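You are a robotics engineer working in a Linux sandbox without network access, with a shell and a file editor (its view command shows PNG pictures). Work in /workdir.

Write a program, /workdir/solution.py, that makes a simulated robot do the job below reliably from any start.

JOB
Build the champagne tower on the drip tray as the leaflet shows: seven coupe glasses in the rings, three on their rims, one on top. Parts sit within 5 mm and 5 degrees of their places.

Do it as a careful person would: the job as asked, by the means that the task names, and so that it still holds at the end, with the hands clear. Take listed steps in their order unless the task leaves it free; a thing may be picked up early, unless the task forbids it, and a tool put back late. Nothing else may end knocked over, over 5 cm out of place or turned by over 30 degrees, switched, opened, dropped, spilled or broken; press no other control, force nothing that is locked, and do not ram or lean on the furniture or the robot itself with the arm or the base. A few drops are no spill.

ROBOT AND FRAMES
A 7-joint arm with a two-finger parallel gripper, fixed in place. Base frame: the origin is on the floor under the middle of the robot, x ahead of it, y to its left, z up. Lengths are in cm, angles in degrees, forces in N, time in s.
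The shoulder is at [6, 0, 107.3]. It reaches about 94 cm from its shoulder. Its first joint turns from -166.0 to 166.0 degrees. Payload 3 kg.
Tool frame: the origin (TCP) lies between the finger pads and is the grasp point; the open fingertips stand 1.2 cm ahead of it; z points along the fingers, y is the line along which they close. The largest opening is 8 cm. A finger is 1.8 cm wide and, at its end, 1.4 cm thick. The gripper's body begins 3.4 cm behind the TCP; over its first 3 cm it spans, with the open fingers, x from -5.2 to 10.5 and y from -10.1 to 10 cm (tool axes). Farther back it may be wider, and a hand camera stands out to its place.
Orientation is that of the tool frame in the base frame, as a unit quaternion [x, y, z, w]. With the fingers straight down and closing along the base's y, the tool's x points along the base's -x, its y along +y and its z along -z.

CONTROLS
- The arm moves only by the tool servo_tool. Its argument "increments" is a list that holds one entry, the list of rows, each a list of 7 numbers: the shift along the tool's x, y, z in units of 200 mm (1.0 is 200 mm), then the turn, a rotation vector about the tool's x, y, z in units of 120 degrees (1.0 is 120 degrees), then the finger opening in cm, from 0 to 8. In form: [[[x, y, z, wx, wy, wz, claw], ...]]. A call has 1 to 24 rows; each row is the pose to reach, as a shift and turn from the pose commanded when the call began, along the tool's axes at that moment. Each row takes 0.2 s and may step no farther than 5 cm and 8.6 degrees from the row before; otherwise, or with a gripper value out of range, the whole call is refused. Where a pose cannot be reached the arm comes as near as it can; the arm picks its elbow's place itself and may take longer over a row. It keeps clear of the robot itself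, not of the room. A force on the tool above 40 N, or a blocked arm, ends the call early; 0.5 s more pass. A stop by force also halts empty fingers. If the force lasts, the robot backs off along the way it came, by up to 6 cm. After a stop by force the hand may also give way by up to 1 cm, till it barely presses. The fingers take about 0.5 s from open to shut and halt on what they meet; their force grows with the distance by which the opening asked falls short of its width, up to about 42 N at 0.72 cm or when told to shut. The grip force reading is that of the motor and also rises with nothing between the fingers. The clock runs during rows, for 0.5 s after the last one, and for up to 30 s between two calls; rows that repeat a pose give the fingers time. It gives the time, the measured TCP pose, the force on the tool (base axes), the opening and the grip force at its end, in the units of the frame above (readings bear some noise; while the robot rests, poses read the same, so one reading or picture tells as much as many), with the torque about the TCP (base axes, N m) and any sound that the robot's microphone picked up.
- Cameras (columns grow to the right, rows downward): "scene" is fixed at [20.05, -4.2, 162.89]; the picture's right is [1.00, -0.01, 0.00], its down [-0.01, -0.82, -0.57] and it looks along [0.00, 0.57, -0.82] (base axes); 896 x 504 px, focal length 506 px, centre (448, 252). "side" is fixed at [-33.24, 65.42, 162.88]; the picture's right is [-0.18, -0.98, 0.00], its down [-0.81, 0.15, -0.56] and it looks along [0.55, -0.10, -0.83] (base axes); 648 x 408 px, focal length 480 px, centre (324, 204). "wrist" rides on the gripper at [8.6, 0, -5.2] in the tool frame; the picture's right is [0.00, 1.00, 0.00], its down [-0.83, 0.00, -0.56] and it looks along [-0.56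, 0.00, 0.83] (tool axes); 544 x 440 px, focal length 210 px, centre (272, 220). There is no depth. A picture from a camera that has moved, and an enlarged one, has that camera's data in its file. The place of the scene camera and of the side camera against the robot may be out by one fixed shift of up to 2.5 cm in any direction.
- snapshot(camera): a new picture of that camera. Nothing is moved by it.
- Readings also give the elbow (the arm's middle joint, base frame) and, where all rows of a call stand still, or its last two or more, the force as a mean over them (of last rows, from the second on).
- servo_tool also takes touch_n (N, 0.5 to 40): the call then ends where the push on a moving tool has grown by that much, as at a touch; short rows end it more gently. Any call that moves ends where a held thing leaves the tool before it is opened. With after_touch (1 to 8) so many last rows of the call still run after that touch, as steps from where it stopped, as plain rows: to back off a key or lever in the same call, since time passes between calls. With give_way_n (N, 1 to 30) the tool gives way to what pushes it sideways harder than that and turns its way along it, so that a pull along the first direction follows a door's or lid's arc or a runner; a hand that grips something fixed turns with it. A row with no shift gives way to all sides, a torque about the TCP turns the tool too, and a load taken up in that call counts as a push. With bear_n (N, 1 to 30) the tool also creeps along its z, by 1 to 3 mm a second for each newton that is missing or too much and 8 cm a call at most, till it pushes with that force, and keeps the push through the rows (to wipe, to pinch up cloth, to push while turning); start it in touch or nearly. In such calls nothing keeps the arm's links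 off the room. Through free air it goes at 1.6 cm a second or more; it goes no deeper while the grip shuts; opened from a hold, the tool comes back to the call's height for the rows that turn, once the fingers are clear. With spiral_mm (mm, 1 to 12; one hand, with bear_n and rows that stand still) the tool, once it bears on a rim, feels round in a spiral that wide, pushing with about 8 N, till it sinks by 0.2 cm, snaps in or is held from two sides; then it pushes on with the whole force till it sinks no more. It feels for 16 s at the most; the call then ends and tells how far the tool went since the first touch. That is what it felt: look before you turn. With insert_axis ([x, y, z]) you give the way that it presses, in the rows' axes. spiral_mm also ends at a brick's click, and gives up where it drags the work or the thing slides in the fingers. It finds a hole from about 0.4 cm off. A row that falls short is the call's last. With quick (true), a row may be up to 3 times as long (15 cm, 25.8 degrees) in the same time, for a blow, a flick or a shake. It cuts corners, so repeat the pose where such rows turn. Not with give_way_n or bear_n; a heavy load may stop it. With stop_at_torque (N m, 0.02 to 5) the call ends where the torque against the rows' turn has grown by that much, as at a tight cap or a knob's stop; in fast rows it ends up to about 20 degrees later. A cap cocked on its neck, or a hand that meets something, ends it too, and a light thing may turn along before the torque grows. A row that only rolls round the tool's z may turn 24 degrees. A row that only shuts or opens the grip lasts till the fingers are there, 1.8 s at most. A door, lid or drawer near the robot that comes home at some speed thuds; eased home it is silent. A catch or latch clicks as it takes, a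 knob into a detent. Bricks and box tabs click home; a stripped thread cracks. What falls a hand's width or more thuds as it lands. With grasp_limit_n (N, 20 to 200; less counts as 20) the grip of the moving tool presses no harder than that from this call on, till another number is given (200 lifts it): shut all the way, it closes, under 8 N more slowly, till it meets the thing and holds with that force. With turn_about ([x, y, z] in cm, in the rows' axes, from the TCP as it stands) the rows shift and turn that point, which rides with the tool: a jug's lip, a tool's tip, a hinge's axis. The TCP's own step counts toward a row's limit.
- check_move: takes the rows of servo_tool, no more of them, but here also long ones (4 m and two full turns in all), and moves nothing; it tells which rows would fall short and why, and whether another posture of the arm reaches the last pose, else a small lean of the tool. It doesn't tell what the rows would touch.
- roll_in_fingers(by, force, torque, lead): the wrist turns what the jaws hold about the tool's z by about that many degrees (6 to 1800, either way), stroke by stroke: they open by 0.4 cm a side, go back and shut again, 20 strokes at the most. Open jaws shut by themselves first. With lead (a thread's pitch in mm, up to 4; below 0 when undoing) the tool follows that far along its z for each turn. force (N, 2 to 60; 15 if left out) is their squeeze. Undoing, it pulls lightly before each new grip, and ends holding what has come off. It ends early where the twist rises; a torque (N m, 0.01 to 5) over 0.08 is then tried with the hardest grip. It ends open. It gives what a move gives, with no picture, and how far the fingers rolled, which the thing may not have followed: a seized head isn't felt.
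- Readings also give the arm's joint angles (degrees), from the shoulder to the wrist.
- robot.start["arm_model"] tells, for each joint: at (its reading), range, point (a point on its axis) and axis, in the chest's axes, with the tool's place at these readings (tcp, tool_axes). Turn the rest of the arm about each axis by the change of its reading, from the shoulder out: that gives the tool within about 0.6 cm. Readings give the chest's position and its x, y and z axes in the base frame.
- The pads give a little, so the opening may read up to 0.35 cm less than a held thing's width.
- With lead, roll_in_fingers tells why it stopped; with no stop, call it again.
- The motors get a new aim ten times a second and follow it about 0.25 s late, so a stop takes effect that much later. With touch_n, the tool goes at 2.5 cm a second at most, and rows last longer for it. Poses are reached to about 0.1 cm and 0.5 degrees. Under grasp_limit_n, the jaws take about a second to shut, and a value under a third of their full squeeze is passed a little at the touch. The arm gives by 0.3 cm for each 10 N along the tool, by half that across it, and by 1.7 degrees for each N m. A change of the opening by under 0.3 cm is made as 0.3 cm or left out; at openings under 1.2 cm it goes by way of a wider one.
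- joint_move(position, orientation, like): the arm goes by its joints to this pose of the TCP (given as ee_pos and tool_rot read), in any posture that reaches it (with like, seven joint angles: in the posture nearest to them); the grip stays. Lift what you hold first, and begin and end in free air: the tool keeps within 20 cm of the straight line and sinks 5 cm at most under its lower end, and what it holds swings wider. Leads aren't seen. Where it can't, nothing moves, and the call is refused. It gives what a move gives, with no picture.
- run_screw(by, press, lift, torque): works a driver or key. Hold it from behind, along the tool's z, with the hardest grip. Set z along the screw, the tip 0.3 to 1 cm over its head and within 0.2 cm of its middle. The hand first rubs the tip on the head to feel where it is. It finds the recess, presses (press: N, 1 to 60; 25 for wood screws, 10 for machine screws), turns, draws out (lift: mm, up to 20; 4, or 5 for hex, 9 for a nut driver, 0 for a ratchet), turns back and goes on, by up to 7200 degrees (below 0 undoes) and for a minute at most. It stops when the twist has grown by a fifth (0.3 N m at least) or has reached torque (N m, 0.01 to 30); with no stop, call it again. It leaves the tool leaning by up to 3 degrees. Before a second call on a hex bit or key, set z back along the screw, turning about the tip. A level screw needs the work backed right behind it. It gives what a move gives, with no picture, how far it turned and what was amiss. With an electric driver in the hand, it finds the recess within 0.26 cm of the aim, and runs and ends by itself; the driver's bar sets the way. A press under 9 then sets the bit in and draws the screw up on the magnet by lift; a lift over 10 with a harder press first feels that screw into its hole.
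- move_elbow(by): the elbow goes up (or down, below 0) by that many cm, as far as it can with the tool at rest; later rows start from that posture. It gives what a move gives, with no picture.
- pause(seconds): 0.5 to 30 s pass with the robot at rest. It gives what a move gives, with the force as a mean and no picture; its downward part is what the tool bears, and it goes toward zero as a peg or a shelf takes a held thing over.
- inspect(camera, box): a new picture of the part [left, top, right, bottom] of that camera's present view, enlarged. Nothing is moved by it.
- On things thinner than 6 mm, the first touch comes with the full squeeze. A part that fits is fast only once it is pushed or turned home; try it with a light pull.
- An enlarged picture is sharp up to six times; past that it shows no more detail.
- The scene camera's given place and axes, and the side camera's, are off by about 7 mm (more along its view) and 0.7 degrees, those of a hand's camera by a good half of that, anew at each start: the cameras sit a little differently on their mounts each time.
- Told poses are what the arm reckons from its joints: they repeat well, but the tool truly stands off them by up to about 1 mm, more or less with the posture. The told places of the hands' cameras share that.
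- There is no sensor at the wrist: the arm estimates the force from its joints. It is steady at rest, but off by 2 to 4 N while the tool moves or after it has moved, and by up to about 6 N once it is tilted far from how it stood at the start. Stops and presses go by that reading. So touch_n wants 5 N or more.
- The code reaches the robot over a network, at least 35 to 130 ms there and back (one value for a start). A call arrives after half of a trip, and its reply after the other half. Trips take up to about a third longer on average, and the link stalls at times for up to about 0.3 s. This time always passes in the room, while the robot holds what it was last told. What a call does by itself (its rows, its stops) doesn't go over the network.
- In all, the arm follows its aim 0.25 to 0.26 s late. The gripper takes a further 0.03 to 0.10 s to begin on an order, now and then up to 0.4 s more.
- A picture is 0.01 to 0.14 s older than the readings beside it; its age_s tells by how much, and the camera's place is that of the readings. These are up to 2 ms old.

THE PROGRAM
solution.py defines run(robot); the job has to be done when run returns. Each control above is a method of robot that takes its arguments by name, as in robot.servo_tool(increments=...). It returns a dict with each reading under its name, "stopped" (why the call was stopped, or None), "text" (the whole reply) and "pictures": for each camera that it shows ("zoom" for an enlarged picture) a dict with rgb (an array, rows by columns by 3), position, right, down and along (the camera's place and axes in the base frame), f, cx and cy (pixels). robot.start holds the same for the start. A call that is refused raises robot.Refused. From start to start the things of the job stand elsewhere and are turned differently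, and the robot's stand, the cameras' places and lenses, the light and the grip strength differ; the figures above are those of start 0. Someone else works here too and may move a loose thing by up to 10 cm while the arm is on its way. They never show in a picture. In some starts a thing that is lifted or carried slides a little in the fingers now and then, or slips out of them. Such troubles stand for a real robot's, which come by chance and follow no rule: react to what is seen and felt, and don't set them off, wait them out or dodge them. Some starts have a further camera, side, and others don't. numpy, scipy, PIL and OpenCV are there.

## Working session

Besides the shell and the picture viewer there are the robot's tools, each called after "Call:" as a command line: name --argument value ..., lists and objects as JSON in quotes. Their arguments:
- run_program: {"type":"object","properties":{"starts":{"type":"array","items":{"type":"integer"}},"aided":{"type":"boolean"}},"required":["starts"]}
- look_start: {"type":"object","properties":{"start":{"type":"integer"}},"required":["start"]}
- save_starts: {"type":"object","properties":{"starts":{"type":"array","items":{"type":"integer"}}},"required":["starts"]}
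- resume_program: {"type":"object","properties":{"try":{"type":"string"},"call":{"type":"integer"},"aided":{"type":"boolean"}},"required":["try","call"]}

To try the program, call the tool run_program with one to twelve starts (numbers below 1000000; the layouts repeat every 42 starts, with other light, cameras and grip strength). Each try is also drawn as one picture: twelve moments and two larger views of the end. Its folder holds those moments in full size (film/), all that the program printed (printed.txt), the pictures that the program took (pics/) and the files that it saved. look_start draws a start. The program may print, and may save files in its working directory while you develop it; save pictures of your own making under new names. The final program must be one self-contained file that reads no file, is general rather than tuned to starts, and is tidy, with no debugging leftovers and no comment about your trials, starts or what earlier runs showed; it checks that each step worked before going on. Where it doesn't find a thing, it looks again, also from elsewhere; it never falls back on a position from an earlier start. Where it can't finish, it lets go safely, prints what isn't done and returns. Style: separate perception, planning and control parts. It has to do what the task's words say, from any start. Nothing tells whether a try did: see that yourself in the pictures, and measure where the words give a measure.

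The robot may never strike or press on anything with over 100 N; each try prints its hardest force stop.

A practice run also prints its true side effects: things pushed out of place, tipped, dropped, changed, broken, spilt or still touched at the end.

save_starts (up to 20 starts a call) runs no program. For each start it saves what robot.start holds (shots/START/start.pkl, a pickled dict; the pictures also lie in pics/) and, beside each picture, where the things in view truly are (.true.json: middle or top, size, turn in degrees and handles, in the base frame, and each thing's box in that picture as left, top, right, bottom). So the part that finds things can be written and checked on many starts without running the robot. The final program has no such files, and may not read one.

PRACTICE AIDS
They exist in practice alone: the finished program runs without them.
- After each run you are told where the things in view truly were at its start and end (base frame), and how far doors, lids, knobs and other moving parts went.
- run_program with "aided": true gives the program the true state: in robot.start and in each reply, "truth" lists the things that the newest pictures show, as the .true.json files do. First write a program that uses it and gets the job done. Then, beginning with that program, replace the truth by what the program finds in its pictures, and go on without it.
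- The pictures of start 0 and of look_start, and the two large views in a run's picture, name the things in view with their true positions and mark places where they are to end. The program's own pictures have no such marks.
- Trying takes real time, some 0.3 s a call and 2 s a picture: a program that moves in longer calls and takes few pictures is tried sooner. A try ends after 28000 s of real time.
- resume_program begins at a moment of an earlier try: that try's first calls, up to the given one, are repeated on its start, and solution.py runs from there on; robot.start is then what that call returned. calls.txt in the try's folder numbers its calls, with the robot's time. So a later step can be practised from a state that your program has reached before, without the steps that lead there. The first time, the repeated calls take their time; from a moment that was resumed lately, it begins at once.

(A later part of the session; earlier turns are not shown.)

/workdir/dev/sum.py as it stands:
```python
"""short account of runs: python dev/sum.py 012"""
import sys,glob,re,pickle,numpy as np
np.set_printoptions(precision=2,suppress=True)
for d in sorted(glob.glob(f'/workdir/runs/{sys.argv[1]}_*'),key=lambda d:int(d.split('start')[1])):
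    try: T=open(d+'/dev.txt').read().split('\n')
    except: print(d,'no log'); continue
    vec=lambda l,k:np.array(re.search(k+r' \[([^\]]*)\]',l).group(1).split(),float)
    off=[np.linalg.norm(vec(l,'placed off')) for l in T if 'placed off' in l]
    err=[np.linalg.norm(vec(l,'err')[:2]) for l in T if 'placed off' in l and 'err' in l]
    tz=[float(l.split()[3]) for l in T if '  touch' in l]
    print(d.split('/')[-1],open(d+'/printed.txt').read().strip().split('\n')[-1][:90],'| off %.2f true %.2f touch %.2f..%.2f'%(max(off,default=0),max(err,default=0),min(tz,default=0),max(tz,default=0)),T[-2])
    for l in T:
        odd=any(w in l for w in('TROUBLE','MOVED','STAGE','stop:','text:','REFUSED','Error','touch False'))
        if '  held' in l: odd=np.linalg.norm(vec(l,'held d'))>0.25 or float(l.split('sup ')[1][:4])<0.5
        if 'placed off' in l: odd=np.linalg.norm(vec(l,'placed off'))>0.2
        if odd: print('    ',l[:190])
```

Call:
run_program --starts '[3,6,15,27,24,32,37,9]' --aided true

```text
start 3: the program ran to its end; ended at 535 s after 328 calls; force stops 0; side effects: none; picture: runs/014_start3/film.png
truly, at the start (base frame, cm): drip tray middle [47.5, 11.5, 74.9], turned -90.0 degrees; coupe glass middle [46.9, 31.9, 78.4], turned -90.0 degrees; coupe glass middle [47.9, -7.4, 78.4], turned -81.0 degrees; coupe glass middle [28.1, 36.3, 78.4], turned -172.0 degrees; coupe glass middle [35.9, -10.2, 78.4], turned -120.0 degrees; coupe glass middle [58.0, 31.3, 78.4], turned -133.0 degrees; coupe glass middle [67.2, -18.8, 78.4], turned -164.0 degrees; coupe glass middle [37.4, 39.1, 78.4], turned -90.0 degrees; coupe glass middle [35.2, -22.8, 78.4], turned -136.0 degrees; coupe glass middle [63.5, 44.4, 78.4], turned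 -132.0 degrees; coupe glass middle [54.2, -17.4, 78.4], turned -113.0 degrees; coupe glass middle [26.5, 5.7, 78.4], turned 155.0 degrees; tower leaflet middle [74.9, 11.5, 87.3], turned -90.0 degrees; truffle pack middle [43.0, 48.0, 74.9], turned -4.0 degrees; round balloon middle [45.0, -25.8, 85.2], turned -88.0 degrees
truly, at the end (base frame, cm): drip tray middle [47.5, 11.5, 74.9], turned -90.0 degrees; coupe glass middle [40.9, 15.3, 78.9], turned -105.0 degrees; coupe glass middle [40.9, 7.7, 78.9], turned -61.0 degrees; coupe glass middle [54.0, 7.7, 78.9], turned 139.0 degrees; coupe glass middle [47.4, 11.5, 78.9], turned -84.0 degrees; coupe glass middle [49.6, 7.7, 87.7], turned -153.0 degrees; coupe glass middle [49.6, 15.3, 87.7], turned -130.0 degrees; coupe glass middle [47.4, 19.1, 78.9], turned -114.0 degrees; coupe glass middle [47.3, 11.5, 96.5], turned -81.0 degrees; coupe glass middle [54.0, 15.3, 78.9], turned -153.0 degrees; coupe glass middle [43.0, 11.5, 87.7], turned -13.0 degrees; coupe glass middle [47.5, 3.9, 78.9], turned 84.0 degrees; tower leaflet middle [74.9, 11.5, 87.3], turned -90.0 degrees
truly, parts that move: pink favor box inner wall turns from 90 (shut) to 0 (open) degrees: -0 at the start, -0 to -0 on the way, -0 at the end; pink favor box wall top turns from 90 (shut) to 0 (open) degrees: -0 at the start, -0 to -0 on the way, -0 at the end; pink favor box right front ear turns from 90 (shut) to 0 (open) degrees: -0 at the start, -0 to -0 on the way, -0 at the end; pink favor box front wall turns from 90 (shut) to 0 (open) degrees: -0 at the start, -0 to -0 on the way, -0 at the end; pink favor box left front ear turns from 90 (shut) to 0 (open) degrees: -0 at the start, -0 to -0 on the way, -0 at the end
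The tower stands.

start 6: the program ran to its end; ended at 514 s after 325 calls; force stops 0; side effects: none; picture: runs/014_start6/film.png
truly, at the start (base frame, cm): drip tray middle [47.5, 16.5, 74.9], turned -90.0 degrees; coupe glass middle [47.4, 39.6, 78.4], turned -89.0 degrees; coupe glass middle [43.3, -8.4, 78.4], turned -101.0 degrees; coupe glass middle [36.5, 33.5, 78.4], turned -90.0 degrees; coupe glass middle [28.5, 8.0, 78.4], turned -104.0 degrees; coupe glass middle [58.5, 36.4, 78.4], turned 175.0 degrees; coupe glass middle [55.9, -2.8, 78.4], turned -120.0 degrees; coupe glass middle [30.4, 49.5, 78.4], turned -134.0 degrees; coupe glass middle [32.5, -7.0, 78.4], turned 69.0 degrees; coupe glass middle [61.1, 51.7, 78.4], turned 156.0 degrees; coupe glass middle [73.2, -10.5, 78.4], turned -48.0 degrees; coupe glass middle [30.8, 23.9, 78.4], turned -88.0 degrees; tower leaflet middle [74.3, 19.9, 87.3], turned -88.0 degrees; round balloon middle [45.0, -20.8, 85.2], turned -88.0 degrees; star balloon middle [57.2, -27.0, 88.6], turned -95.0 degrees
truly, at the end (base frame, cm): drip tray middle [47.5, 16.5, 74.9], turned -90.0 degrees; coupe glass middle [47.6, 24.2, 78.9], turned -99.0 degrees; coupe glass middle [47.5, 16.5, 96.5], turned -66.0 degrees; coupe glass middle [54.1, 20.3, 78.9], turned -115.0 degrees; coupe glass middle [47.5, 16.6, 78.9], turned -100.0 degrees; coupe glass middle [54.0, 12.7, 78.9], turned 155.0 degrees; coupe glass middle [49.6, 12.6, 87.7], turned -100.0 degrees; coupe glass middle [49.7, 20.3, 87.7], turned -173.0 degrees; coupe glass middle [47.4, 8.9, 78.9], turned 89.0 degrees; coupe glass middle [40.9, 20.4, 78.9], turned 147.0 degrees; coupe glass middle [40.9, 12.7, 78.9],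 turned -33.0 degrees; coupe glass middle [43.0, 16.5, 87.7], turned -108.0 degrees; tower leaflet middle [74.3, 19.9, 87.3], turned -88.0 degrees
truly, parts that move: pink favor box inner wall turns from 90 (shut) to 0 (open) degrees: -0 at the start, -0 to -0 on the way, -0 at the end; pink favor box right front ear turns from 90 (shut) to 0 (open) degrees: -0 at the start, -0 to -0 on the way, -0 at the end; pink favor box wall top turns from 90 (shut) to 0 (open) degrees: -0 at the start, -0 to -0 on the way, -0 at the end; pink favor box front wall turns from 90 (shut) to 0 (open) degrees: -0 at the start, -0 to -0 on the way, -0 at the end; pink favor box left front ear turns from 90 (shut) to 0 (open) degrees: -0 at the start, -0 to -0 on the way, -0 at the end
The tower stands.

start 15: the program ran to its end; ended at 650 s after 457 calls; force stops 0; side effects: none; picture: runs/014_start15/film.png
truly, at the start (base frame, cm): drip tray middle [57.5, 21.5, 74.9], turned -90.0 degrees; coupe glass middle [53.9, 47.7, 78.4], turned -114.0 degrees; coupe glass middle [57.0, -3.8, 78.4], turned -107.0 degrees; coupe glass middle [38.3, 31.9, 78.4], turned 156.0 degrees; coupe glass middle [46.0, 3.3, 78.4], turned -86.0 degrees; coupe glass middle [68.2, 41.0, 78.4], turned -78.0 degrees; coupe glass middle [66.8, 3.7, 78.4], turned -92.0 degrees; coupe glass middle [42.5, 46.3, 78.4], turned 180.0 degrees; coupe glass middle [45.9, -7.1, 78.4], turned -29.0 degrees; coupe glass middle [72.4, 58.6, 78.4], turned -179.0 degrees; coupe glass middle [74.9, -10.1, 78.4], turned -174.0 degrees; coupe glass middle [37.3, 21.0, 78.4], turned 72.0 degrees; round balloon middle [55.0, -15.9, 85.2], turned -88.0 degrees; heart balloon middle [45.0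, -26.4, 84.5], turned -102.0 degrees; star balloon middle [67.2, -22.0, 88.6], turned -95.0 degrees; tower leaflet middle [84.5, 20.2, 87.3], turned -89.0 degrees
truly, at the end (base frame, cm): drip tray middle [57.5, 21.5, 74.9], turned -90.0 degrees; coupe glass middle [59.7, 25.2, 87.7], turned -135.0 degrees; coupe glass middle [57.5, 21.5, 78.9], turned -77.0 degrees; coupe glass middle [57.5, 29.0, 78.9], turned 142.0 degrees; coupe glass middle [59.7, 17.6, 87.7], turned -71.0 degrees; coupe glass middle [53.1, 21.5, 87.7], turned -88.0 degrees; coupe glass middle [64.1, 25.3, 78.9], turned -72.0 degrees; coupe glass middle [50.9, 17.6, 78.9], turned 149.0 degrees; coupe glass middle [57.4, 21.5, 96.5], turned 6.0 degrees; coupe glass middle [64.1, 17.7, 78.9], turned -35.0 degrees; coupe glass middle [57.6, 13.9, 78.9], turned -151.0 degrees; coupe glass middle [50.9, 25.2, 78.9], turned 67.0 degrees; tower leaflet middle [84.5, 20.2, 87.3], turned -89.0 degrees
truly, parts that move: pink favor box inner wall turns from 90 (shut) to 0 (open) degrees: -0 at the start, -0 to -0 on the way, -0 at the end; pink favor box wall top turns from 90 (shut) to 0 (open) degrees: -0 at the start, -0 to -0 on the way, -0 at the end; pink favor box right front ear turns from 90 (shut) to 0 (open) degrees: -0 at the start, -0 to -0 on the way, -0 at the end; pink favor box front wall turns from 90 (shut) to 0 (open) degrees: -0 at the start, -0 to -0 on the way, -0 at the end; pink favor box left front ear turns from 90 (shut) to 0 (open) degrees: -0 at the start, -0 to -0 on the way, -0 at the end
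Looking round again: the arm stopped on its way (stopped in row 5: the held thing left the tool; the commanded pose is now the measured one).
The tower stands.

start 27: the program ran to its end; ended at 601 s after 389 calls; force stops 0; side effects: none; picture: runs/014_start27/film.png
truly, at the start (base frame, cm): drip tray middle [52.3, -29.0, 74.9], turned -135.0 degrees; coupe glass middle [64.2, -14.5, 78.4], turned -137.0 degrees; coupe glass middle [36.7, -42.7, 78.4], turned -126.0 degrees; coupe glass middle [53.5, -2.3, 78.4], turned -140.0 degrees; coupe glass middle [29.7, -25.6, 78.4], turned -143.0 degrees; coupe glass middle [73.3, -22.2, 78.4], turned -152.0 degrees; coupe glass middle [46.7, -49.1, 78.4], turned -132.0 degrees; coupe glass middle [69.2, -6.9, 78.4], turned -137.0 degrees; coupe glass middle [25.8, -37.8, 78.4], turned -126.0 degrees; coupe glass middle [93.0, -19.3, 78.4], turned 28.0 degrees; coupe glass middle [47.8, -65.6, 78.4], turned -90.0 degrees; coupe glass middle [38.7, -15.4, 78.4], turned -1.0 degrees; truffle pack middle [75.0, 0.0, 74.9], turned -49.0 degrees
truly, at the end (base frame, cm): drip tray middle [52.3, -29.0, 74.9], turned -135.0 degrees; coupe glass middle [47.1, -34.4, 78.9], turned -162.0 degrees; coupe glass middle [52.2, -28.9, 96.5], turned -94.0 degrees; coupe glass middle [57.8, -23.6, 78.9], turned -160.0 degrees; coupe glass middle [51.1, -33.3, 87.7], turned -133.0 degrees; coupe glass middle [49.1, -25.8, 87.7], turned -167.0 degrees; coupe glass middle [59.6, -31.0, 78.9], turned -112.0 degrees; coupe glass middle [50.4, -21.6, 78.9], turned -157.0 degrees; coupe glass middle [54.2, -36.4, 78.9], turned -102.0 degrees; coupe glass middle [52.4, -28.9, 78.9], turned 8.0 degrees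; coupe glass middle [56.6, -27.9, 87.7], turned -66.0 degrees; coupe glass middle [45.0, -27.0, 78.9], turned -11.0 degrees; tower leaflet middle [73.1, -46.0, 87.3], turned -138.0 degrees
truly, parts that move: pink favor box inner wall turns from 90 (shut) to 0 (open) degrees: -0 at the start, -0 to -0 on the way, -0 at the end; pink favor box right front ear turns from 90 (shut) to 0 (open) degrees: -0 at the start, -0 to -0 on the way, -0 at the end; pink favor box wall top turns from 90 (shut) to 0 (open) degrees: -0 at the start, -0 to -0 on the way, -0 at the end; pink favor box front wall turns from 90 (shut) to 0 (open) degrees: -0 at the start, -0 to -0 on the way, -0 at the end; pink favor box left front ear turns from 90 (shut) to 0 (open) degrees: -0 at the start, -0 to -0 on the way, -0 at the end
Looking round again: a glass is not where it was.
The tower stands.

start 24: the program ran to its end; ended at 824 s after 615 calls; force stops 0; side effects: none; picture: runs/014_start24/film.png
truly, at the start (base frame, cm): drip tray middle [21.9, 52.3, 74.9], turned -45.0 degrees; coupe glass middle [-13.8, 60.7, 78.4], turned -89.0 degrees; coupe glass middle [32.0, 32.9, 78.4], turned -40.0 degrees; coupe glass middle [-0.2, 49.0, 78.4], turned -30.0 degrees; coupe glass middle [22.3, 25.3, 78.4], turned 174.0 degrees; coupe glass middle [12.1, 69.7, 78.4], turned -58.0 degrees; coupe glass middle [41.1, 46.8, 78.4], turned -45.0 degrees; coupe glass middle [2.0, 61.0, 78.4], turned -46.0 degrees; coupe glass middle [34.8, 20.0, 78.4], turned -30.0 degrees; coupe glass middle [13.5, 84.2, 78.4], turned -135.0 degrees; coupe glass middle [50.3, 41.5, 78.4], turned 164.0 degrees; coupe glass middle [10.0, 37.9, 78.4], turned -133.0 degrees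; round balloon middle [46.6, 24.1, 85.2], turned -43.0 degrees; tower leaflet middle [40.4, 73.5, 87.3], turned -46.0 degrees; star balloon middle [59.5, 28.4, 88.6], turned -50.0 degrees; heart balloon middle [46.9, 9.6, 84.5], turned -57.0 degrees
truly, at the end (base frame, cm): drip tray middle [21.9, 52.3, 74.9], turned -45.0 degrees; coupe glass middle [23.9, 59.6, 78.9], turned -124.0 degrees; coupe glass middle [29.2, 54.2, 78.9], turned -25.0 degrees; coupe glass middle [27.2, 47.0, 78.9], turned -60.0 degrees; coupe glass middle [21.9, 52.4, 78.9], turned -172.0 degrees; coupe glass middle [16.5, 57.7, 78.9], turned -65.0 degrees; coupe glass middle [20.8, 56.7, 87.7], turned -19.0 degrees; coupe glass middle [26.1, 51.2, 87.7], turned -71.0 degrees; coupe glass middle [18.8, 49.2, 87.7], turned 10.0 degrees; coupe glass middle [20.0, 44.9, 78.9], turned -140.0 degrees; coupe glass middle [21.9, 52.3, 96.5], turned 133.0 degrees; coupe glass middle [14.6, 50.3, 78.9], turned -140.0 degrees
truly, parts that move: pink favor box inner wall turns from 90 (shut) to 0 (open) degrees: -0 at the start, -0 to -0 on the way, -0 at the end; pink favor box right front ear turns from 90 (shut) to 0 (open) degrees: -0 at the start, -0 to -0 on the way, -0 at the end; pink favor box wall top turns from 90 (shut) to 0 (open) degrees: -0 at the start, -0 to -0 on the way, -0 at the end; pink favor box front wall turns from 90 (shut) to 0 (open) degrees: -0 at the start, -0 to -0 on the way, -0 at the end; pink favor box left front ear turns from 90 (shut) to 0 (open) degrees: -0 at the start, -0 to -0 on the way, -0 at the end
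Looking round again: the arm stopped on its way (stopped in row 5: the held thing left the tool; the commanded pose is now the measured one).
Looking round again: the arm stopped on its way (stopped in row 5: the held thing left the tool; the commanded pose is now the measured one).
Looking round again: the tray is not where it was.
The tower stands.

start 32: the program ran to its end; ended at 539 s after 332 calls; force stops 0; side effects: none; picture: runs/014_start32/film.png
truly, at the start (base frame, cm): drip tray middle [47.5, 11.5, 74.9], turned -90.0 degrees; coupe glass middle [46.9, 31.9, 78.4], turned -90.0 degrees; coupe glass middle [40.5, -9.4, 78.4], turned -84.0 degrees; coupe glass middle [29.5, 39.7, 78.4], turned -72.0 degrees; coupe glass middle [27.0, -0.1, 78.4], turned 141.0 degrees; coupe glass middle [65.2, 41.9, 78.4], turned -29.0 degrees; coupe glass middle [57.2, -6.0, 78.4], turned -90.0 degrees; coupe glass middle [39.0, 38.3, 78.4], turned -90.0 degrees; coupe glass middle [32.4, -22.6, 78.4], turned 11.0 degrees; coupe glass middle [54.8, 40.5, 78.4], turned -90.0 degrees; coupe glass middle [61.0, -19.3, 78.4], turned -36.0 degrees; coupe glass middle [27.9, 13.5, 78.4], turned 104.0 degrees; round balloon middle [45.0, -25.9, 85.2], turned -88.0 degrees; star balloon middle [57.2, -32.0, 88.6], turned -95.0 degrees; heart balloon middle [35.0, -36.4, 84.5], turned -102.0 degrees; tower leaflet middle [75.7, 11.3, 87.3], turned -90.0 degrees
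truly, at the end (base frame, cm): drip tray middle [47.5, 11.5, 74.9], turned -90.0 degrees; coupe glass middle [54.0, 15.2, 78.9], turned -110.0 degrees; coupe glass middle [43.0, 11.6, 87.7], turned -54.0 degrees; coupe glass middle [47.5, 19.1, 78.9], turned -108.0 degrees; coupe glass middle [47.6, 3.9, 78.9], turned 86.0 degrees; coupe glass middle [49.7, 15.2, 87.7], turned -44.0 degrees; coupe glass middle [54.1, 7.8, 78.9], turned -74.0 degrees; coupe glass middle [40.9, 15.2, 78.9], turned -113.0 degrees; coupe glass middle [47.5, 11.5, 96.5], turned 66.0 degrees; coupe glass middle [49.7, 7.7, 87.7], turned -130.0 degrees; coupe glass middle [40.9, 7.6, 78.9], turned -1.0 degrees; coupe glass middle [47.5, 11.4, 78.9], turned 89.0 degrees
truly, parts that move: pink favor box inner wall turns from 90 (shut) to 0 (open) degrees: -0 at the start, -0 to -0 on the way, -0 at the end; pink favor box wall top turns from 90 (shut) to 0 (open) degrees: -0 at the start, -0 to -0 on the way, -0 at the end; pink favor box right front ear turns from 90 (shut) to 0 (open) degrees: -0 at the start, -0 to -0 on the way, -0 at the end; pink favor box front wall turns from 90 (shut) to 0 (open) degrees: -0 at the start, -0 to -0 on the way, -0 at the end; pink favor box left front ear turns from 90 (shut) to 0 (open) degrees: -0 at the start, -0 to -0 on the way, -0 at the end
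The tower stands.

start 37: the program ran to its end; ended at 540 s after 328 calls; force stops 0; side effects: none; picture: runs/014_start37/film.png
truly, at the start (base frame, cm): drip tray middle [47.5, 6.5, 74.9], turned -90.0 degrees; coupe glass middle [26.8, 24.7, 78.4], turned 160.0 degrees; coupe glass middle [66.1, -22.5, 78.4], turned 5.0 degrees; coupe glass middle [36.5, 23.5, 78.4], turned -90.0 degrees; coupe glass middle [30.0, -7.4, 78.4], turned -85.0 degrees; coupe glass middle [30.2, 35.1, 78.4], turned 2.0 degrees; coupe glass middle [58.2, -11.5, 78.4], turned -89.0 degrees; coupe glass middle [42.6, 33.8, 78.4], turned -74.0 degrees; coupe glass middle [41.1, -13.6, 78.4], turned 82.0 degrees; coupe glass middle [56.5, 38.7, 78.4], turned 101.0 degrees; coupe glass middle [53.7, -24.4, 78.4], turned -86.0 degrees; coupe glass middle [27.9, 13.1, 78.4], turned 11.0 degrees; truffle pack middle [43.0, 43.0, 74.9], turned -4.0 degrees; pink favor box left front ear middle [33.0, 59.9, 74.1], turned to -0.0 degrees (shut 90.0, open 0.0); pink favor box inner wall middle [44.5, 53.3, 74.1], turned to -0.0 degrees (shut 90.0, open 0.0); pink favor box wall top middle [44.5, 56.4, 74.1], turned to -0.0 degrees (shut 90.0, open 0.0)
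truly, at the end (base frame, cm): drip tray middle [47.5, 6.5, 74.9], turned -90.0 degrees; coupe glass middle [47.5, 6.4, 96.5], turned 120.0 degrees; coupe glass middle [43.0, 6.5, 87.7], turned 9.0 degrees; coupe glass middle [47.7, 14.1, 78.9], turned -100.0 degrees; coupe glass middle [47.6, 6.5, 78.9], turned -60.0 degrees; coupe glass middle [40.8, 10.3, 78.9], turned -36.0 degrees; coupe glass middle [49.7, 2.6, 87.7], turned -74.0 degrees; coupe glass middle [54.1, 2.7, 78.9], turned -114.0 degrees; coupe glass middle [49.7, 10.2, 87.7], turned 117.0 degrees; coupe glass middle [54.1, 10.2, 78.9], turned 76.0 degrees; coupe glass middle [40.9, 2.7, 78.9], turned 14.0 degrees; coupe glass middle [47.5, -1.1, 78.9], turned -99.0 degrees
truly, parts that move: pink favor box left front ear turns from 90 (shut) to 0 (open) degrees: -0 at the start, -0 to -0 on the way, -0 at the end; pink favor box inner wall turns from 90 (shut) to 0 (open) degrees: -0 at the start, -0 to -0 on the way, -0 at the end; pink favor box wall top turns from 90 (shut) to 0 (open) degrees: -0 at the start, -0 to -0 on the way, -0 at the end; pink favor box right front ear turns from 90 (shut) to 0 (open) degrees: -0 at the start, -0 to -0 on the way, -0 at the end; pink favor box front wall turns from 90 (shut) to 0 (open) degrees: -0 at the start, -0 to -0 on the way, -0 at the end
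The tower stands.

start 9: the program ran to its end; ended at 503 s after 315 calls; force stops 0; side effects: none; picture: runs/014_start9/film.png
truly, at the start (base frame, cm): drip tray middle [21.9, 52.3, 74.9], turned -45.0 degrees; coupe glass middle [10.4, 85.9, 78.4], turned -40.0 degrees; coupe glass middle [33.7, 30.5, 78.4], turned -37.0 degrees; coupe glass middle [-0.7, 57.9, 78.4], turned -139.0 degrees; coupe glass middle [28.9, 20.3, 78.4], turned -144.0 degrees; coupe glass middle [16.4, 71.4, 78.4], turned -45.0 degrees; coupe glass middle [41.9, 46.7, 78.4], turned -41.0 degrees; coupe glass middle [10.4, 36.4, 78.4], turned 123.0 degrees; coupe glass middle [56.5, 42.7, 78.4], turned -36.0 degrees; coupe glass middle [7.0, 66.7, 78.4], turned -135.0 degrees; coupe glass middle [46.3, 35.4, 78.4], turned -36.0 degrees; coupe glass middle [1.1, 46.3, 78.4], turned -48.0 degrees; round balloon middle [46.6, 24.1, 85.2], turned -43.0 degrees; star balloon middle [59.5, 28.4, 88.6], turned -50.0 degrees; heart balloon middle [46.9, 9.6, 84.5], turned -57.0 degrees; tower leaflet middle [43.6, 70.0, 87.3], turned -44.0 degrees
truly, at the end (base frame, cm): drip tray middle [21.9, 52.3, 74.9], turned -45.0 degrees; coupe glass middle [20.0, 44.9, 78.9], turned -55.0 degrees; coupe glass middle [18.8, 49.2, 87.7], turned -12.0 degrees; coupe glass middle [14.6, 50.4, 78.9], turned -155.0 degrees; coupe glass middle [21.9, 52.4, 78.9], turned -109.0 degrees; coupe glass middle [22.0, 52.3, 96.5], turned -55.0 degrees; coupe glass middle [26.1, 51.2, 87.7], turned -26.0 degrees; coupe glass middle [23.9, 59.6, 78.9], turned 113.0 degrees; coupe glass middle [29.3, 54.3, 78.9], turned -35.0 degrees; coupe glass middle [20.8, 56.5, 87.7], turned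 -150.0 degrees; coupe glass middle [27.3, 47.0, 78.9], turned -6.0 degrees; coupe glass middle [16.5, 57.7, 78.9], turned -63.0 degrees
truly, parts that move: pink favor box inner wall turns from 90 (shut) to 0 (open) degrees: -0 at the start, -0 to -0 on the way, -0 at the end; pink favor box wall top turns from 90 (shut) to 0 (open) degrees: -0 at the start, -0 to -0 on the way, -0 at the end; pink favor box right front ear turns from 90 (shut) to 0 (open) degrees: -0 at the start, -0 to -0 on the way, -0 at the end; pink favor box front wall turns from 90 (shut) to 0 (open) degrees: -0 at the start, -0 to -0 on the way, -0 at the end; pink favor box left front ear turns from 90 (shut) to 0 (open) degrees: -0 at the start, -0 to -0 on the way, -0 at the end
The tower stands.
```

```bash
cd /workdir && sed -i "s/'REFUSED',//" dev/sum.py && python dev/sum.py 014 | cut -c1-230 | grep -v "in pick\|in place the arm"
```

```text
014_start3 The tower stands. | off 0.23 true 0.20 touch -0.15..0.09 [328] real 430 s
     [315]   placed off [-0.22 -0.06  0.  ] 0.0 target err [ 0.2  -0.04  0.02] tilt 0
014_start6 The tower stands. | off 0.14 true 0.25 touch -0.08..0.06 [325] real 409 s
014_start9 The tower stands. | off 0.13 true 0.13 touch -0.07..0.07 [315] real 398 s
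014_start15 The tower stands. | off 0.15 true 0.15 touch -0.06..0.10 [457] real 508 s
     [103]   held d [-0.09 -0.29  0.13] tilt 1.8 sup 0.58 err [-0.07  0.11  0.07] tilt 2 w 7.11
     [200] stop: stopped in row 5: the held thing left the tool; the commanded pose is now the measured one [39.11, 46.11, 90.9] [0.9, 0.7, 0.1] 0.0
014_start24 The tower stands. | off 0.11 true 0.16 touch -0.06..0.10 [615] real 621 s
     [137] stop: stopped in row 5: the held thing left the tool; the commanded pose is now the measured one [12.15, 69.71, 89.07] [1.2, 0.6, -1.3] 6.01
     [426] stop: stopped in row 5: the held thing left the tool; the commanded pose is now the measured one [50.22, 41.49, 91.2] [2.5, 0.8, -0.5] 6.01
     [505] TROUBLE in place the tray is not where it was
014_start27 The tower stands. | off 0.14 true 0.17 touch -0.15..0.07 [389] real 477 s
     [150] TROUBLE in approach a glass is not where it was
     [339]   touch False -0.09 [-0.2, -1.6, 4.2]
014_start32 The tower stands. | off 0.14 true 0.29 touch -0.06..0.06 [332] real 424 s
     [179]   see MOVED
014_start37 The tower stands. | off 0.13 true 0.19 touch -0.07..0.07 [328] real 434 s
     [176]   see MOVED
```

```bash
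cd /workdir && ls && wc -l src/*.py && cat src/0_head.py src/5_job.py
```

```text
build.sh
dev
mont.py
pics
runs
shots
solution.py
src
start0
survey.py
v
  117 src/0_head.py
  430 src/1_perception.py
   60 src/2_poses.py
   50 src/3a_kin.py
  239 src/3b_plan.py
  105 src/4_control.py
  337 src/5_job.py
 1338 total
"""Build a champagne tower of eleven coupes (7 + 3 + 1) on the drip tray.

Perception fits the tray's rings and the glasses' gold rims in the pictures and carves out the
free room; planning picks slots, grips and ways; control moves the arm and checks every step.
Lengths are in cm and angles in degrees. A glass's place is the middle of its foot's underside.
"""
from contextlib import suppress
from dataclasses import dataclass
from functools import cached_property

import cv2
import numpy as np
from scipy import ndimage
from scipy.optimize import least_squares
from scipy.spatial.transform import Rotation

UP = np.array([0.0, 0.0, 1.0])

GLASS_HEIGHT = 8.8
GLASS_RADIUS = 3.65
GOLD_HEIGHT = 8.72          # middle line of the gold band
GOLD_RADIUS = 3.53
FOOT_RADIUS = 2.92
FOOT_EDGE = 0.1             # height of the foot's outline
WALL_FLARE = 7.0            # slope of the bowl's wall at the rim
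WALL_RADIUS = 3.45

TRAY_RADIUS = 12.9          # heights of the tray count from the table
TRAY_HEIGHT = 1.9
TRAY_FLOOR = 0.5
RING_TOP = 0.93
RING_RADIUS = 3.37
RING_PITCH = 7.6

LEAFLET_WIDTH = 42.0
LEAFLET_DEPTH = 19.5
LEAFLET_HEIGHT = 26.5
LEAFLET_SLOPE = 2.0         # rise of its face for each cm back

TALLEST = 30.0              # room left over the table for things not seen yet
HANGING_DEPTH = 10.0        # room left for things that hang on the wall
HANGING_ABOVE = 17.0
ROOM_HALF = 70              # how far from the tray the room is mapped
ROOM_HEIGHT = 70


class Trouble(Exception):
    """A step did not work as planned."""


def unit(angle):
    """Level unit vectors with the given headings."""
    a = np.radians(angle)
    return np.stack([np.cos(a), np.sin(a), np.zeros_like(a)], -1)


def heading(vector):
    return np.degrees(np.arctan2(vector[..., 1], vector[..., 0]))


def level_distance(a, b):
    return np.linalg.norm((np.asarray(a) - b)[..., :2], axis=-1)


def without(feet, foot):
    return [other for other in feet if np.linalg.norm(other - foot) > 2.0]


def stands_on(upper, lower):
    return abs(upper[2] - lower[2] - GLASS_HEIGHT) < 1.0 and level_distance(upper, lower) < 1.5 * GLASS_RADIUS


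def wrap(angle, period=360.0):
    return (angle + period / 2) % period - period / 2


def turn(rotation_vector):
    return Rotation.from_rotvec(np.array(rotation_vector, float), degrees=True).as_matrix()


def turn_vector(matrix):
    return Rotation.from_matrix(matrix).as_rotvec(degrees=True)


@dataclass(frozen=True, eq=False)
class Tray:
    centre: np.ndarray      # on the table
    yaw: float              # heading of one outer ring

    def rings(self):
        return self.centre + np.vstack([np.zeros(3), RING_PITCH * unit(self.yaw + 60.0 * np.arange(6))])


@dataclass(frozen=True, eq=False)
class Leaflet:
    edge: np.ndarray        # middle of its front edge on the table
    yaw: float              # heading of one who reads it


@dataclass(frozen=True, eq=False)
class Glass:
    foot: np.ndarray
    axis: np.ndarray

    @property
    def tilt(self):
        return float(np.degrees(np.arccos(np.clip(self.axis[2], -1, 1))))

    @property
    def top(self):
        return self.foot + GLASS_HEIGHT * self.axis

    @property
    def plumb_foot(self):
        """The foot of an upright glass with the same rim."""
        return self.top - GLASS_HEIGHT * UP



class Surveyor:
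    """Takes the hand camera round to find the tray, the leaflet, the glasses and the free room."""

    LOWEST = 38.0           # over the table, for ways that count on nothing but TALLEST
    TRAY_VIEWS = [(34, 95, 0), (19, 140, 18), (19, 220, -18), (34, 265, 0), (34, 350, 0)]   # height, wrist, lean
    TOWER_VIEWS = (110.0, 220.0, 330.0)     # wrist
    TABLE_VIEWS = [(-15, 8, 38), (-34, 12, 38), (-54, -2, 38), (-34, -16, 38), (-36, -26, 58), (-46, -4, 58),
                   (-30, 16, 58), (0, 12, 58), (-12, -10, 58), (0, -32, 58), (16, -10, 58), (32, 16, 58),
                   (44, -4, 58), (36, -26, 58), (32, -16, 38), (34, 12, 38), (15, 8, 38)]     # right, back, height

    def __init__(self, robot, arm):
        self.robot, self.arm = robot, arm
        self.shoulder = arm.kinematics.shoulder
        self.mount = np.zeros(6)

    def look(self):
        return View(self.robot.snapshot(camera="wrist")["pictures"]["wrist"], self.mount)

    def look_from(self, pose):
        self.arm.move(pose)
        self.arm.raise_elbow()
        return self.look()

    def over(self, point, height, wrist, lean):
        return Pose(point + height * UP, pointing_down(heading(point - self.shoulder) + wrist) @ turn([0.0, lean, 0.0]))

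    def tray_guesses(self):
        """Rough places of the tray: from the fixed cameras, then from a sweep of the hand camera."""
        heights = self.shoulder[2] + np.arange(-46.0, -15.0, 3.0)
        for camera in sorted(set(self.robot.start["pictures"]) - {"wrist"}):
            view = View(self.robot.snapshot(camera=camera)["pictures"][camera])
            yield spot_tray(view, self.shoulder, 90.0, heights)
        self.arm.rise_to(self.shoulder[2] + 15.0)
        for swing in heading(self.arm.aim.place - self.shoulder) + np.array([0.0, -35.0, 35.0]):
            view = self.look_from(self.over(self.shoulder + 45.0 * unit(swing), 15.0, 180.0, 0.0))
            yield spot_tray(view, self.shoulder, 90.0, heights)

    def study_tray(self):
        """Find the tray and calibrate the hand camera on it: (tray, views)."""
        for score, rough in self.tray_guesses():
            if score < 0.35:
                continue
            self.arm.rise_to(rough[2] + 40.0)
            views = [self.look_from(self.over(rough, 40.0, 180.0, 0.0))]
            tray = find_tray(views[0], rough, 15.0, rough[2] + np.arange(-8.0, 9.0, 2.0))
            if tray is None:
                continue
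            views += [self.look_from(self.over(tray.centre, *view)) for view in self.TRAY_VIEWS]
            guesses = [find_tray(view, tray.centre, 18.0, tray.centre[2] + np.arange(-2.0, 3.0, 2.0)) or tray
                       for view in views]
            tray, mount, support = fit_tray(views, guesses, self.mount)
            if support > 0.7:
                self.mount = mount
                return tray, views
        raise Trouble("the drip tray was not found")

    def study_table(self, tray, yaw, offset):
        """Views from above. Where the robot's own frame is in the way, the view is taken from lower down."""
        views = []
        for right, back, height in self.TABLE_VIEWS:
            point = tray.centre + right * unit(yaw - 90.0) + back * unit(yaw)
            poses = (overhead_pose(self.arm.kinematics, point + z * UP)
                     for z in (max(height + offset, self.LOWEST), self.LOWEST))
            pose = next(filter(self.arm.can_reach, poses), None)
            if pose is not None:
                with suppress(Trouble):
                    views.append(self.look_from(pose))
        return views

    def study_tower(self, tray):
        """Enlarged views of the tray and what stands on it."""
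        outline = np.array([circle(tray.centre + tier * GLASS_HEIGHT * UP, radius)
                            for tier, radius in enumerate((TRAY_RADIUS + 2.0, 13.0, 9.5, 5.0))])
        views = []
        self.arm.rise_to(tray.centre[2] + self.LOWEST)
        for wrist in self.TOWER_VIEWS:
            box = self.look_from(self.over(tray.centre, self.LOWEST, wrist, 0.0)).box(outline, 4)
            views.append(View(self.robot.inspect(camera="wrist", box=box)["pictures"]["zoom"], self.mount))
        return views


class Builder:
    """Builds the tower glass by glass and checks each step."""

    GLASSES = 11
    FULL_TIERS = (7, 10, 11)
    SETBACKS = 8
    HOVER = 4.5             # over the grip, for a close look with the fingertips clear of the rim
    WELL_PLACED = (0.3, 2.0)    # shift and tilt
    PASSABLE = (0.42, 3.5)

    def __init__(self, robot):
        self.arm = Arm(robot, Kinematics(robot.start))
        self.surveyor = Surveyor(robot, self.arm)
        self.tray = self.planner = None
        self.slots, self.loose, self.spots, self.shunned = [], [], [], []
        self.built = {}     # feet, by the index of their slot
        self.attempts = [0] * self.GLASSES
        self.transfer = self.held = None

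    @property
    def feet(self):
        return self.loose + list(self.built.values())

    def survey(self):
        """Find the tray, the leaflet, the glasses and the free room."""
        self.tray, views = self.surveyor.study_tray()
        leaflet = find_leaflet(views, self.tray, table_colour(views, self.tray))
        self.take_stock(leaflet.yaw if leaflet else heading(self.tray.centre - self.arm.ways.shoulder), views)

    def take_stock(self, yaw, views):
        """Find the loose glasses and the free room, with a second round if something is missing."""
        kinematics, astray = self.arm.kinematics, self.check_tower() if self.slots else []
        for offset in (0.0, -4.0):
            views = views + self.surveyor.study_table(self.tray, yaw, offset)
            colour = table_colour(views, self.tray)
            self.loose, leaflet = gather_glasses(views, self.tray) + astray, find_leaflet(views, self.tray, colour)
            if leaflet and len(self.feet) >= self.GLASSES:
                break
        if leaflet is None:
            raise Trouble("the leaflet was not found")
        room = map_room(views, self.tray, leaflet, self.loose, colour)
        self.planner = Planner(Space(kinematics, self.tray, room), self.tray, leaflet, self.shunned)
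        if not self.built:
            self.slots = self.planner.slots()

    def check_tower(self):
        """See which glasses still stand in their places. Gives the others that are found in the tower."""
        views = self.surveyor.study_tower(self.tray)
        if not any(agreed_foot(views, foot, 2) is not None for foot in self.built.values()):
            self.follow_tray(views)
        built, astray = {}, []
        for index, slot in reversed(list(enumerate(self.slots))):
            foot = agreed_foot(views, slot, 1 if index in self.built else 2)
            if any(stands_on(upper, slot) for upper in [*built.values(), *astray]):
                built[index] = self.built.get(index, slot)
            elif foot is not None and index in self.built and level_distance(foot, self.built[index]) < 0.4:
                built[index] = self.built[index]
            elif foot is not None:
                astray.append(foot)
        self.built = built
        return astray

    def follow_tray(self, views):
        """If the tray has been moved, move the tower's places with it."""
        old = self.tray
        if any(tray_in_place(view, old) for view in views):
            return
        view = self.surveyor.look()
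        found = find_tray(view, old.centre, 20.0, old.centre[2:])
        if found is None:
            raise Trouble("the drip tray is gone")
        spin = wrap(found.yaw - old.yaw, 60.0)
        self.tray = Tray(found.centre, old.yaw + spin)
        self.slots = [found.centre + turn(spin * UP) @ (slot - old.centre) for slot in self.slots]
        views[:] = self.surveyor.study_tower(self.tray)

    def go_over(self, pose):
        """Take the empty hand to a place above the pose."""
        route = self.planner.empty_route(self.arm.aim, pose.shifted(self.HOVER * UP), self.feet)
        if route is None:
            raise Trouble("there is no clear way to the glass")
        self.arm.move(route[0])
        self.arm.opening = 8.0
        self.arm.move(route[1])
        self.arm.raise_elbow()

    def were_moved(self, view, near):
        """Bring the glasses near a point up to date. Tells whether any of them was moved."""
        before = self.loose
        self.loose = follow_glasses(view, before, np.array([*near[:2], self.tray.centre[2]]), self.tray)
        return any(all(new is not old for old in before) for new in self.loose)

    def approach(self):
        """Bring the open hand over the glass. Gives the glass, or None if things have been moved."""
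        arm, grip, foot = self.arm, self.transfer.grip, self.transfer.source
        pose = grip.pose(foot, self.transfer.pick_yaw)
        self.go_over(pose)
        if self.were_moved(self.surveyor.look(), foot):
            return None
        arm.opening = grip.opening
        arm.move(pose.shifted(self.HOVER * UP), speed=0.7)
        view = self.surveyor.look()
        if self.were_moved(view, foot):
            return None
        glass = see_glass(view, foot)
        if glass is None:
            raise Trouble("a glass is not where it was")
        return glass

    def pick(self, glass):
        arm, grip = self.arm, self.transfer.grip
        pose = grip.pose(glass.plumb_foot, self.transfer.pick_yaw)
        arm.move(pose.shifted(self.HOVER * UP), speed=0.7)
        if not arm.feel(pose, 0.4):
            raise Trouble("the fingers met something above the glass")
        arm.set_fingers(grip.closing)
        if not grip.holds(arm.width):
            raise Trouble("the fingers did not close on the glass")
        self.held = Held(glass, arm.pose)
        if off_tray(glass.foot, self.tray):
            self.spots = without(self.spots, glass.foot) + [glass.foot]

    def carry(self, target, *goals, speed):
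        """Move with the glass and see how it sits in the fingers. Gives the pose that stands it on the target."""
        arm, grip = self.arm, self.transfer.grip
        arm.move(*goals, speed=speed)
        if not grip.holds(arm.width):
            raise Trouble("the glass has left the fingers")
        view = self.surveyor.look()
        glass, support = follow_held(view, self.held.at(arm.pose), arm.pose.axes[:, 1])
        if support < 0.4:
            raise Trouble("the glass can't be made out in the fingers")
        self.held = Held(glass, arm.pose)
        if not off_tray(target, self.tray) and not tray_in_place(view, self.tray):
            raise Trouble("the tray is not where it was")
        seat = seating(arm.pose, glass, target)
        if self.planner.space.ease([seat], grip.opening, self.feet)[0] < -0.3:
            raise Trouble("the glass sits too crooked in the fingers")
        return seat

    def place(self, target, yaw):
        """Stand the held glass on the target and see where it stands."""
        arm, grip = self.arm, self.transfer.grip
        route = self.planner.loaded_route(arm.aim, grip.pose(target, yaw), grip, self.held.at(arm.aim), self.feet)
        if route is None:
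            raise Trouble("there is no clear way for the glass")
        seat = self.carry(target, *route, speed=0.5)
        arm.move(seat.at_height(arm.aim.place[2]), speed=0.3)
        for _ in range(3):
            seat = self.carry(target, seat.shifted(2.0 * UP), speed=0.3)
            if self.touch_down(seat):
                break
        else:
            raise Trouble("the glass does not sit down in its place")
        arm.set_fingers(grip.opening)
        self.held = None
        arm.move(arm.aim.shifted(self.HOVER * UP), speed=0.3)
        glass = see_glass(self.surveyor.look(), target)
        if glass is None:
            raise Trouble("the glass does not stand where it was put")
        return glass

    def touch_down(self, seat):
        """Lower the glass till it stands. Tells whether that was at the right height."""
        arm = self.arm
        arm.move(seat.shifted(2.0 * UP), speed=0.3)
        return (arm.feel(seat.shifted(0.6 * UP), 0.3) and not arm.feel(seat.shifted(-0.4 * UP), 0.05)
                and abs(arm.pose.place[2] - seat.place[2]) < 0.22 and self.transfer.grip.holds(arm.width))

    def step(self):
        """One transfer towards the next place of the tower. Tells whether there was one to make."""
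        index = min(set(range(self.GLASSES)) - set(self.built))
        self.transfer = self.planner.next_transfer(self.slots[index], self.loose, list(self.built.values()), self.spots)
        if self.transfer is None:
            return False
        glass = self.approach()
        if glass is None:
            return True
        self.loose = without(self.loose, self.transfer.source)
        if not self.fits(glass, index):
            self.pick(glass)
            glass = self.place(self.transfer.target, self.transfer.place_yaw)
            self.attempts[index] += not off_tray(glass.foot, self.tray)
        self.transfer = None
        if self.fits(glass, index):
            self.built[index] = glass.plumb_foot
            self.confirm_tier()
        else:
            self.loose.append(glass.plumb_foot)
        return True

    def fits(self, glass, index):
        """Whether the glass stands well in this place. After several attempts more is let pass."""
        shift, tilt = self.WELL_PLACED if self.attempts[index] < 3 else self.PASSABLE
        return np.linalg.norm(glass.foot - self.slots[index]) < shift and glass.tilt < tilt

    def confirm_tier(self):
        count = len(self.built)
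        if count in self.FULL_TIERS:
            self.loose += self.check_tower()
            if len(self.built) < count:
                raise Trouble("the tower is not as it was built")

    def let_go(self):
        """Put a glass that is still held back where it came from, and take the hand up."""
        arm, transfer = self.arm, self.transfer
        if transfer is None:
            return
        self.shunned.append(transfer.grip.pose(transfer.target, transfer.place_yaw) if self.held
                            else transfer.grip.pose(transfer.source, transfer.pick_yaw))
        if self.held and transfer.grip.holds(arm.width):
            with suppress(Trouble):
                self.place(transfer.source, transfer.pick_yaw)
        if self.held and transfer.grip.holds(arm.width):
            arm.feel(arm.aim.at_height(self.tray.centre[2] + GLASS_HEIGHT - 2.0), 0.3)
        self.held = self.transfer = None
        arm.set_fingers(max(arm.opening, transfer.grip.opening))
        with suppress(Trouble):
            arm.move(arm.aim.shifted(self.HOVER * UP), speed=0.3)
            arm.opening = 8.0
            arm.rise_to(self.tray.centre[2] + Surveyor.LOWEST)

    def build(self):
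        self.survey()
        setbacks, just_looked = 0, True
        for _ in range(4 * self.GLASSES):
            try:
                if len(self.built) == self.GLASSES:
                    self.arm.rise_to(self.tray.centre[2] + Surveyor.LOWEST + 6.0)
                    return
                if not self.step():
                    setbacks += just_looked * self.SETBACKS // 2
                    raise Trouble("no glass can be brought to the next place")
                just_looked = False
            except Trouble as trouble:
                self.let_go()
                setbacks, just_looked = setbacks + 1, True
                if setbacks > self.SETBACKS:
                    raise
                print(f"Looking round again: {trouble}.")
                self.take_stock(self.planner.leaflet.yaw, [])
        raise Trouble("the glasses don't stay in their places")


def run(robot):
    builder = Builder(robot)
    try:
        builder.build()
    except (Trouble, robot.Refused) as trouble:
        with suppress(robot.Refused):
            builder.let_go()
        print(f"Not done: {trouble}; {len(builder.built)} of {Builder.GLASSES} glasses stand in the tower.")
    else:
        print("The tower stands.")
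```

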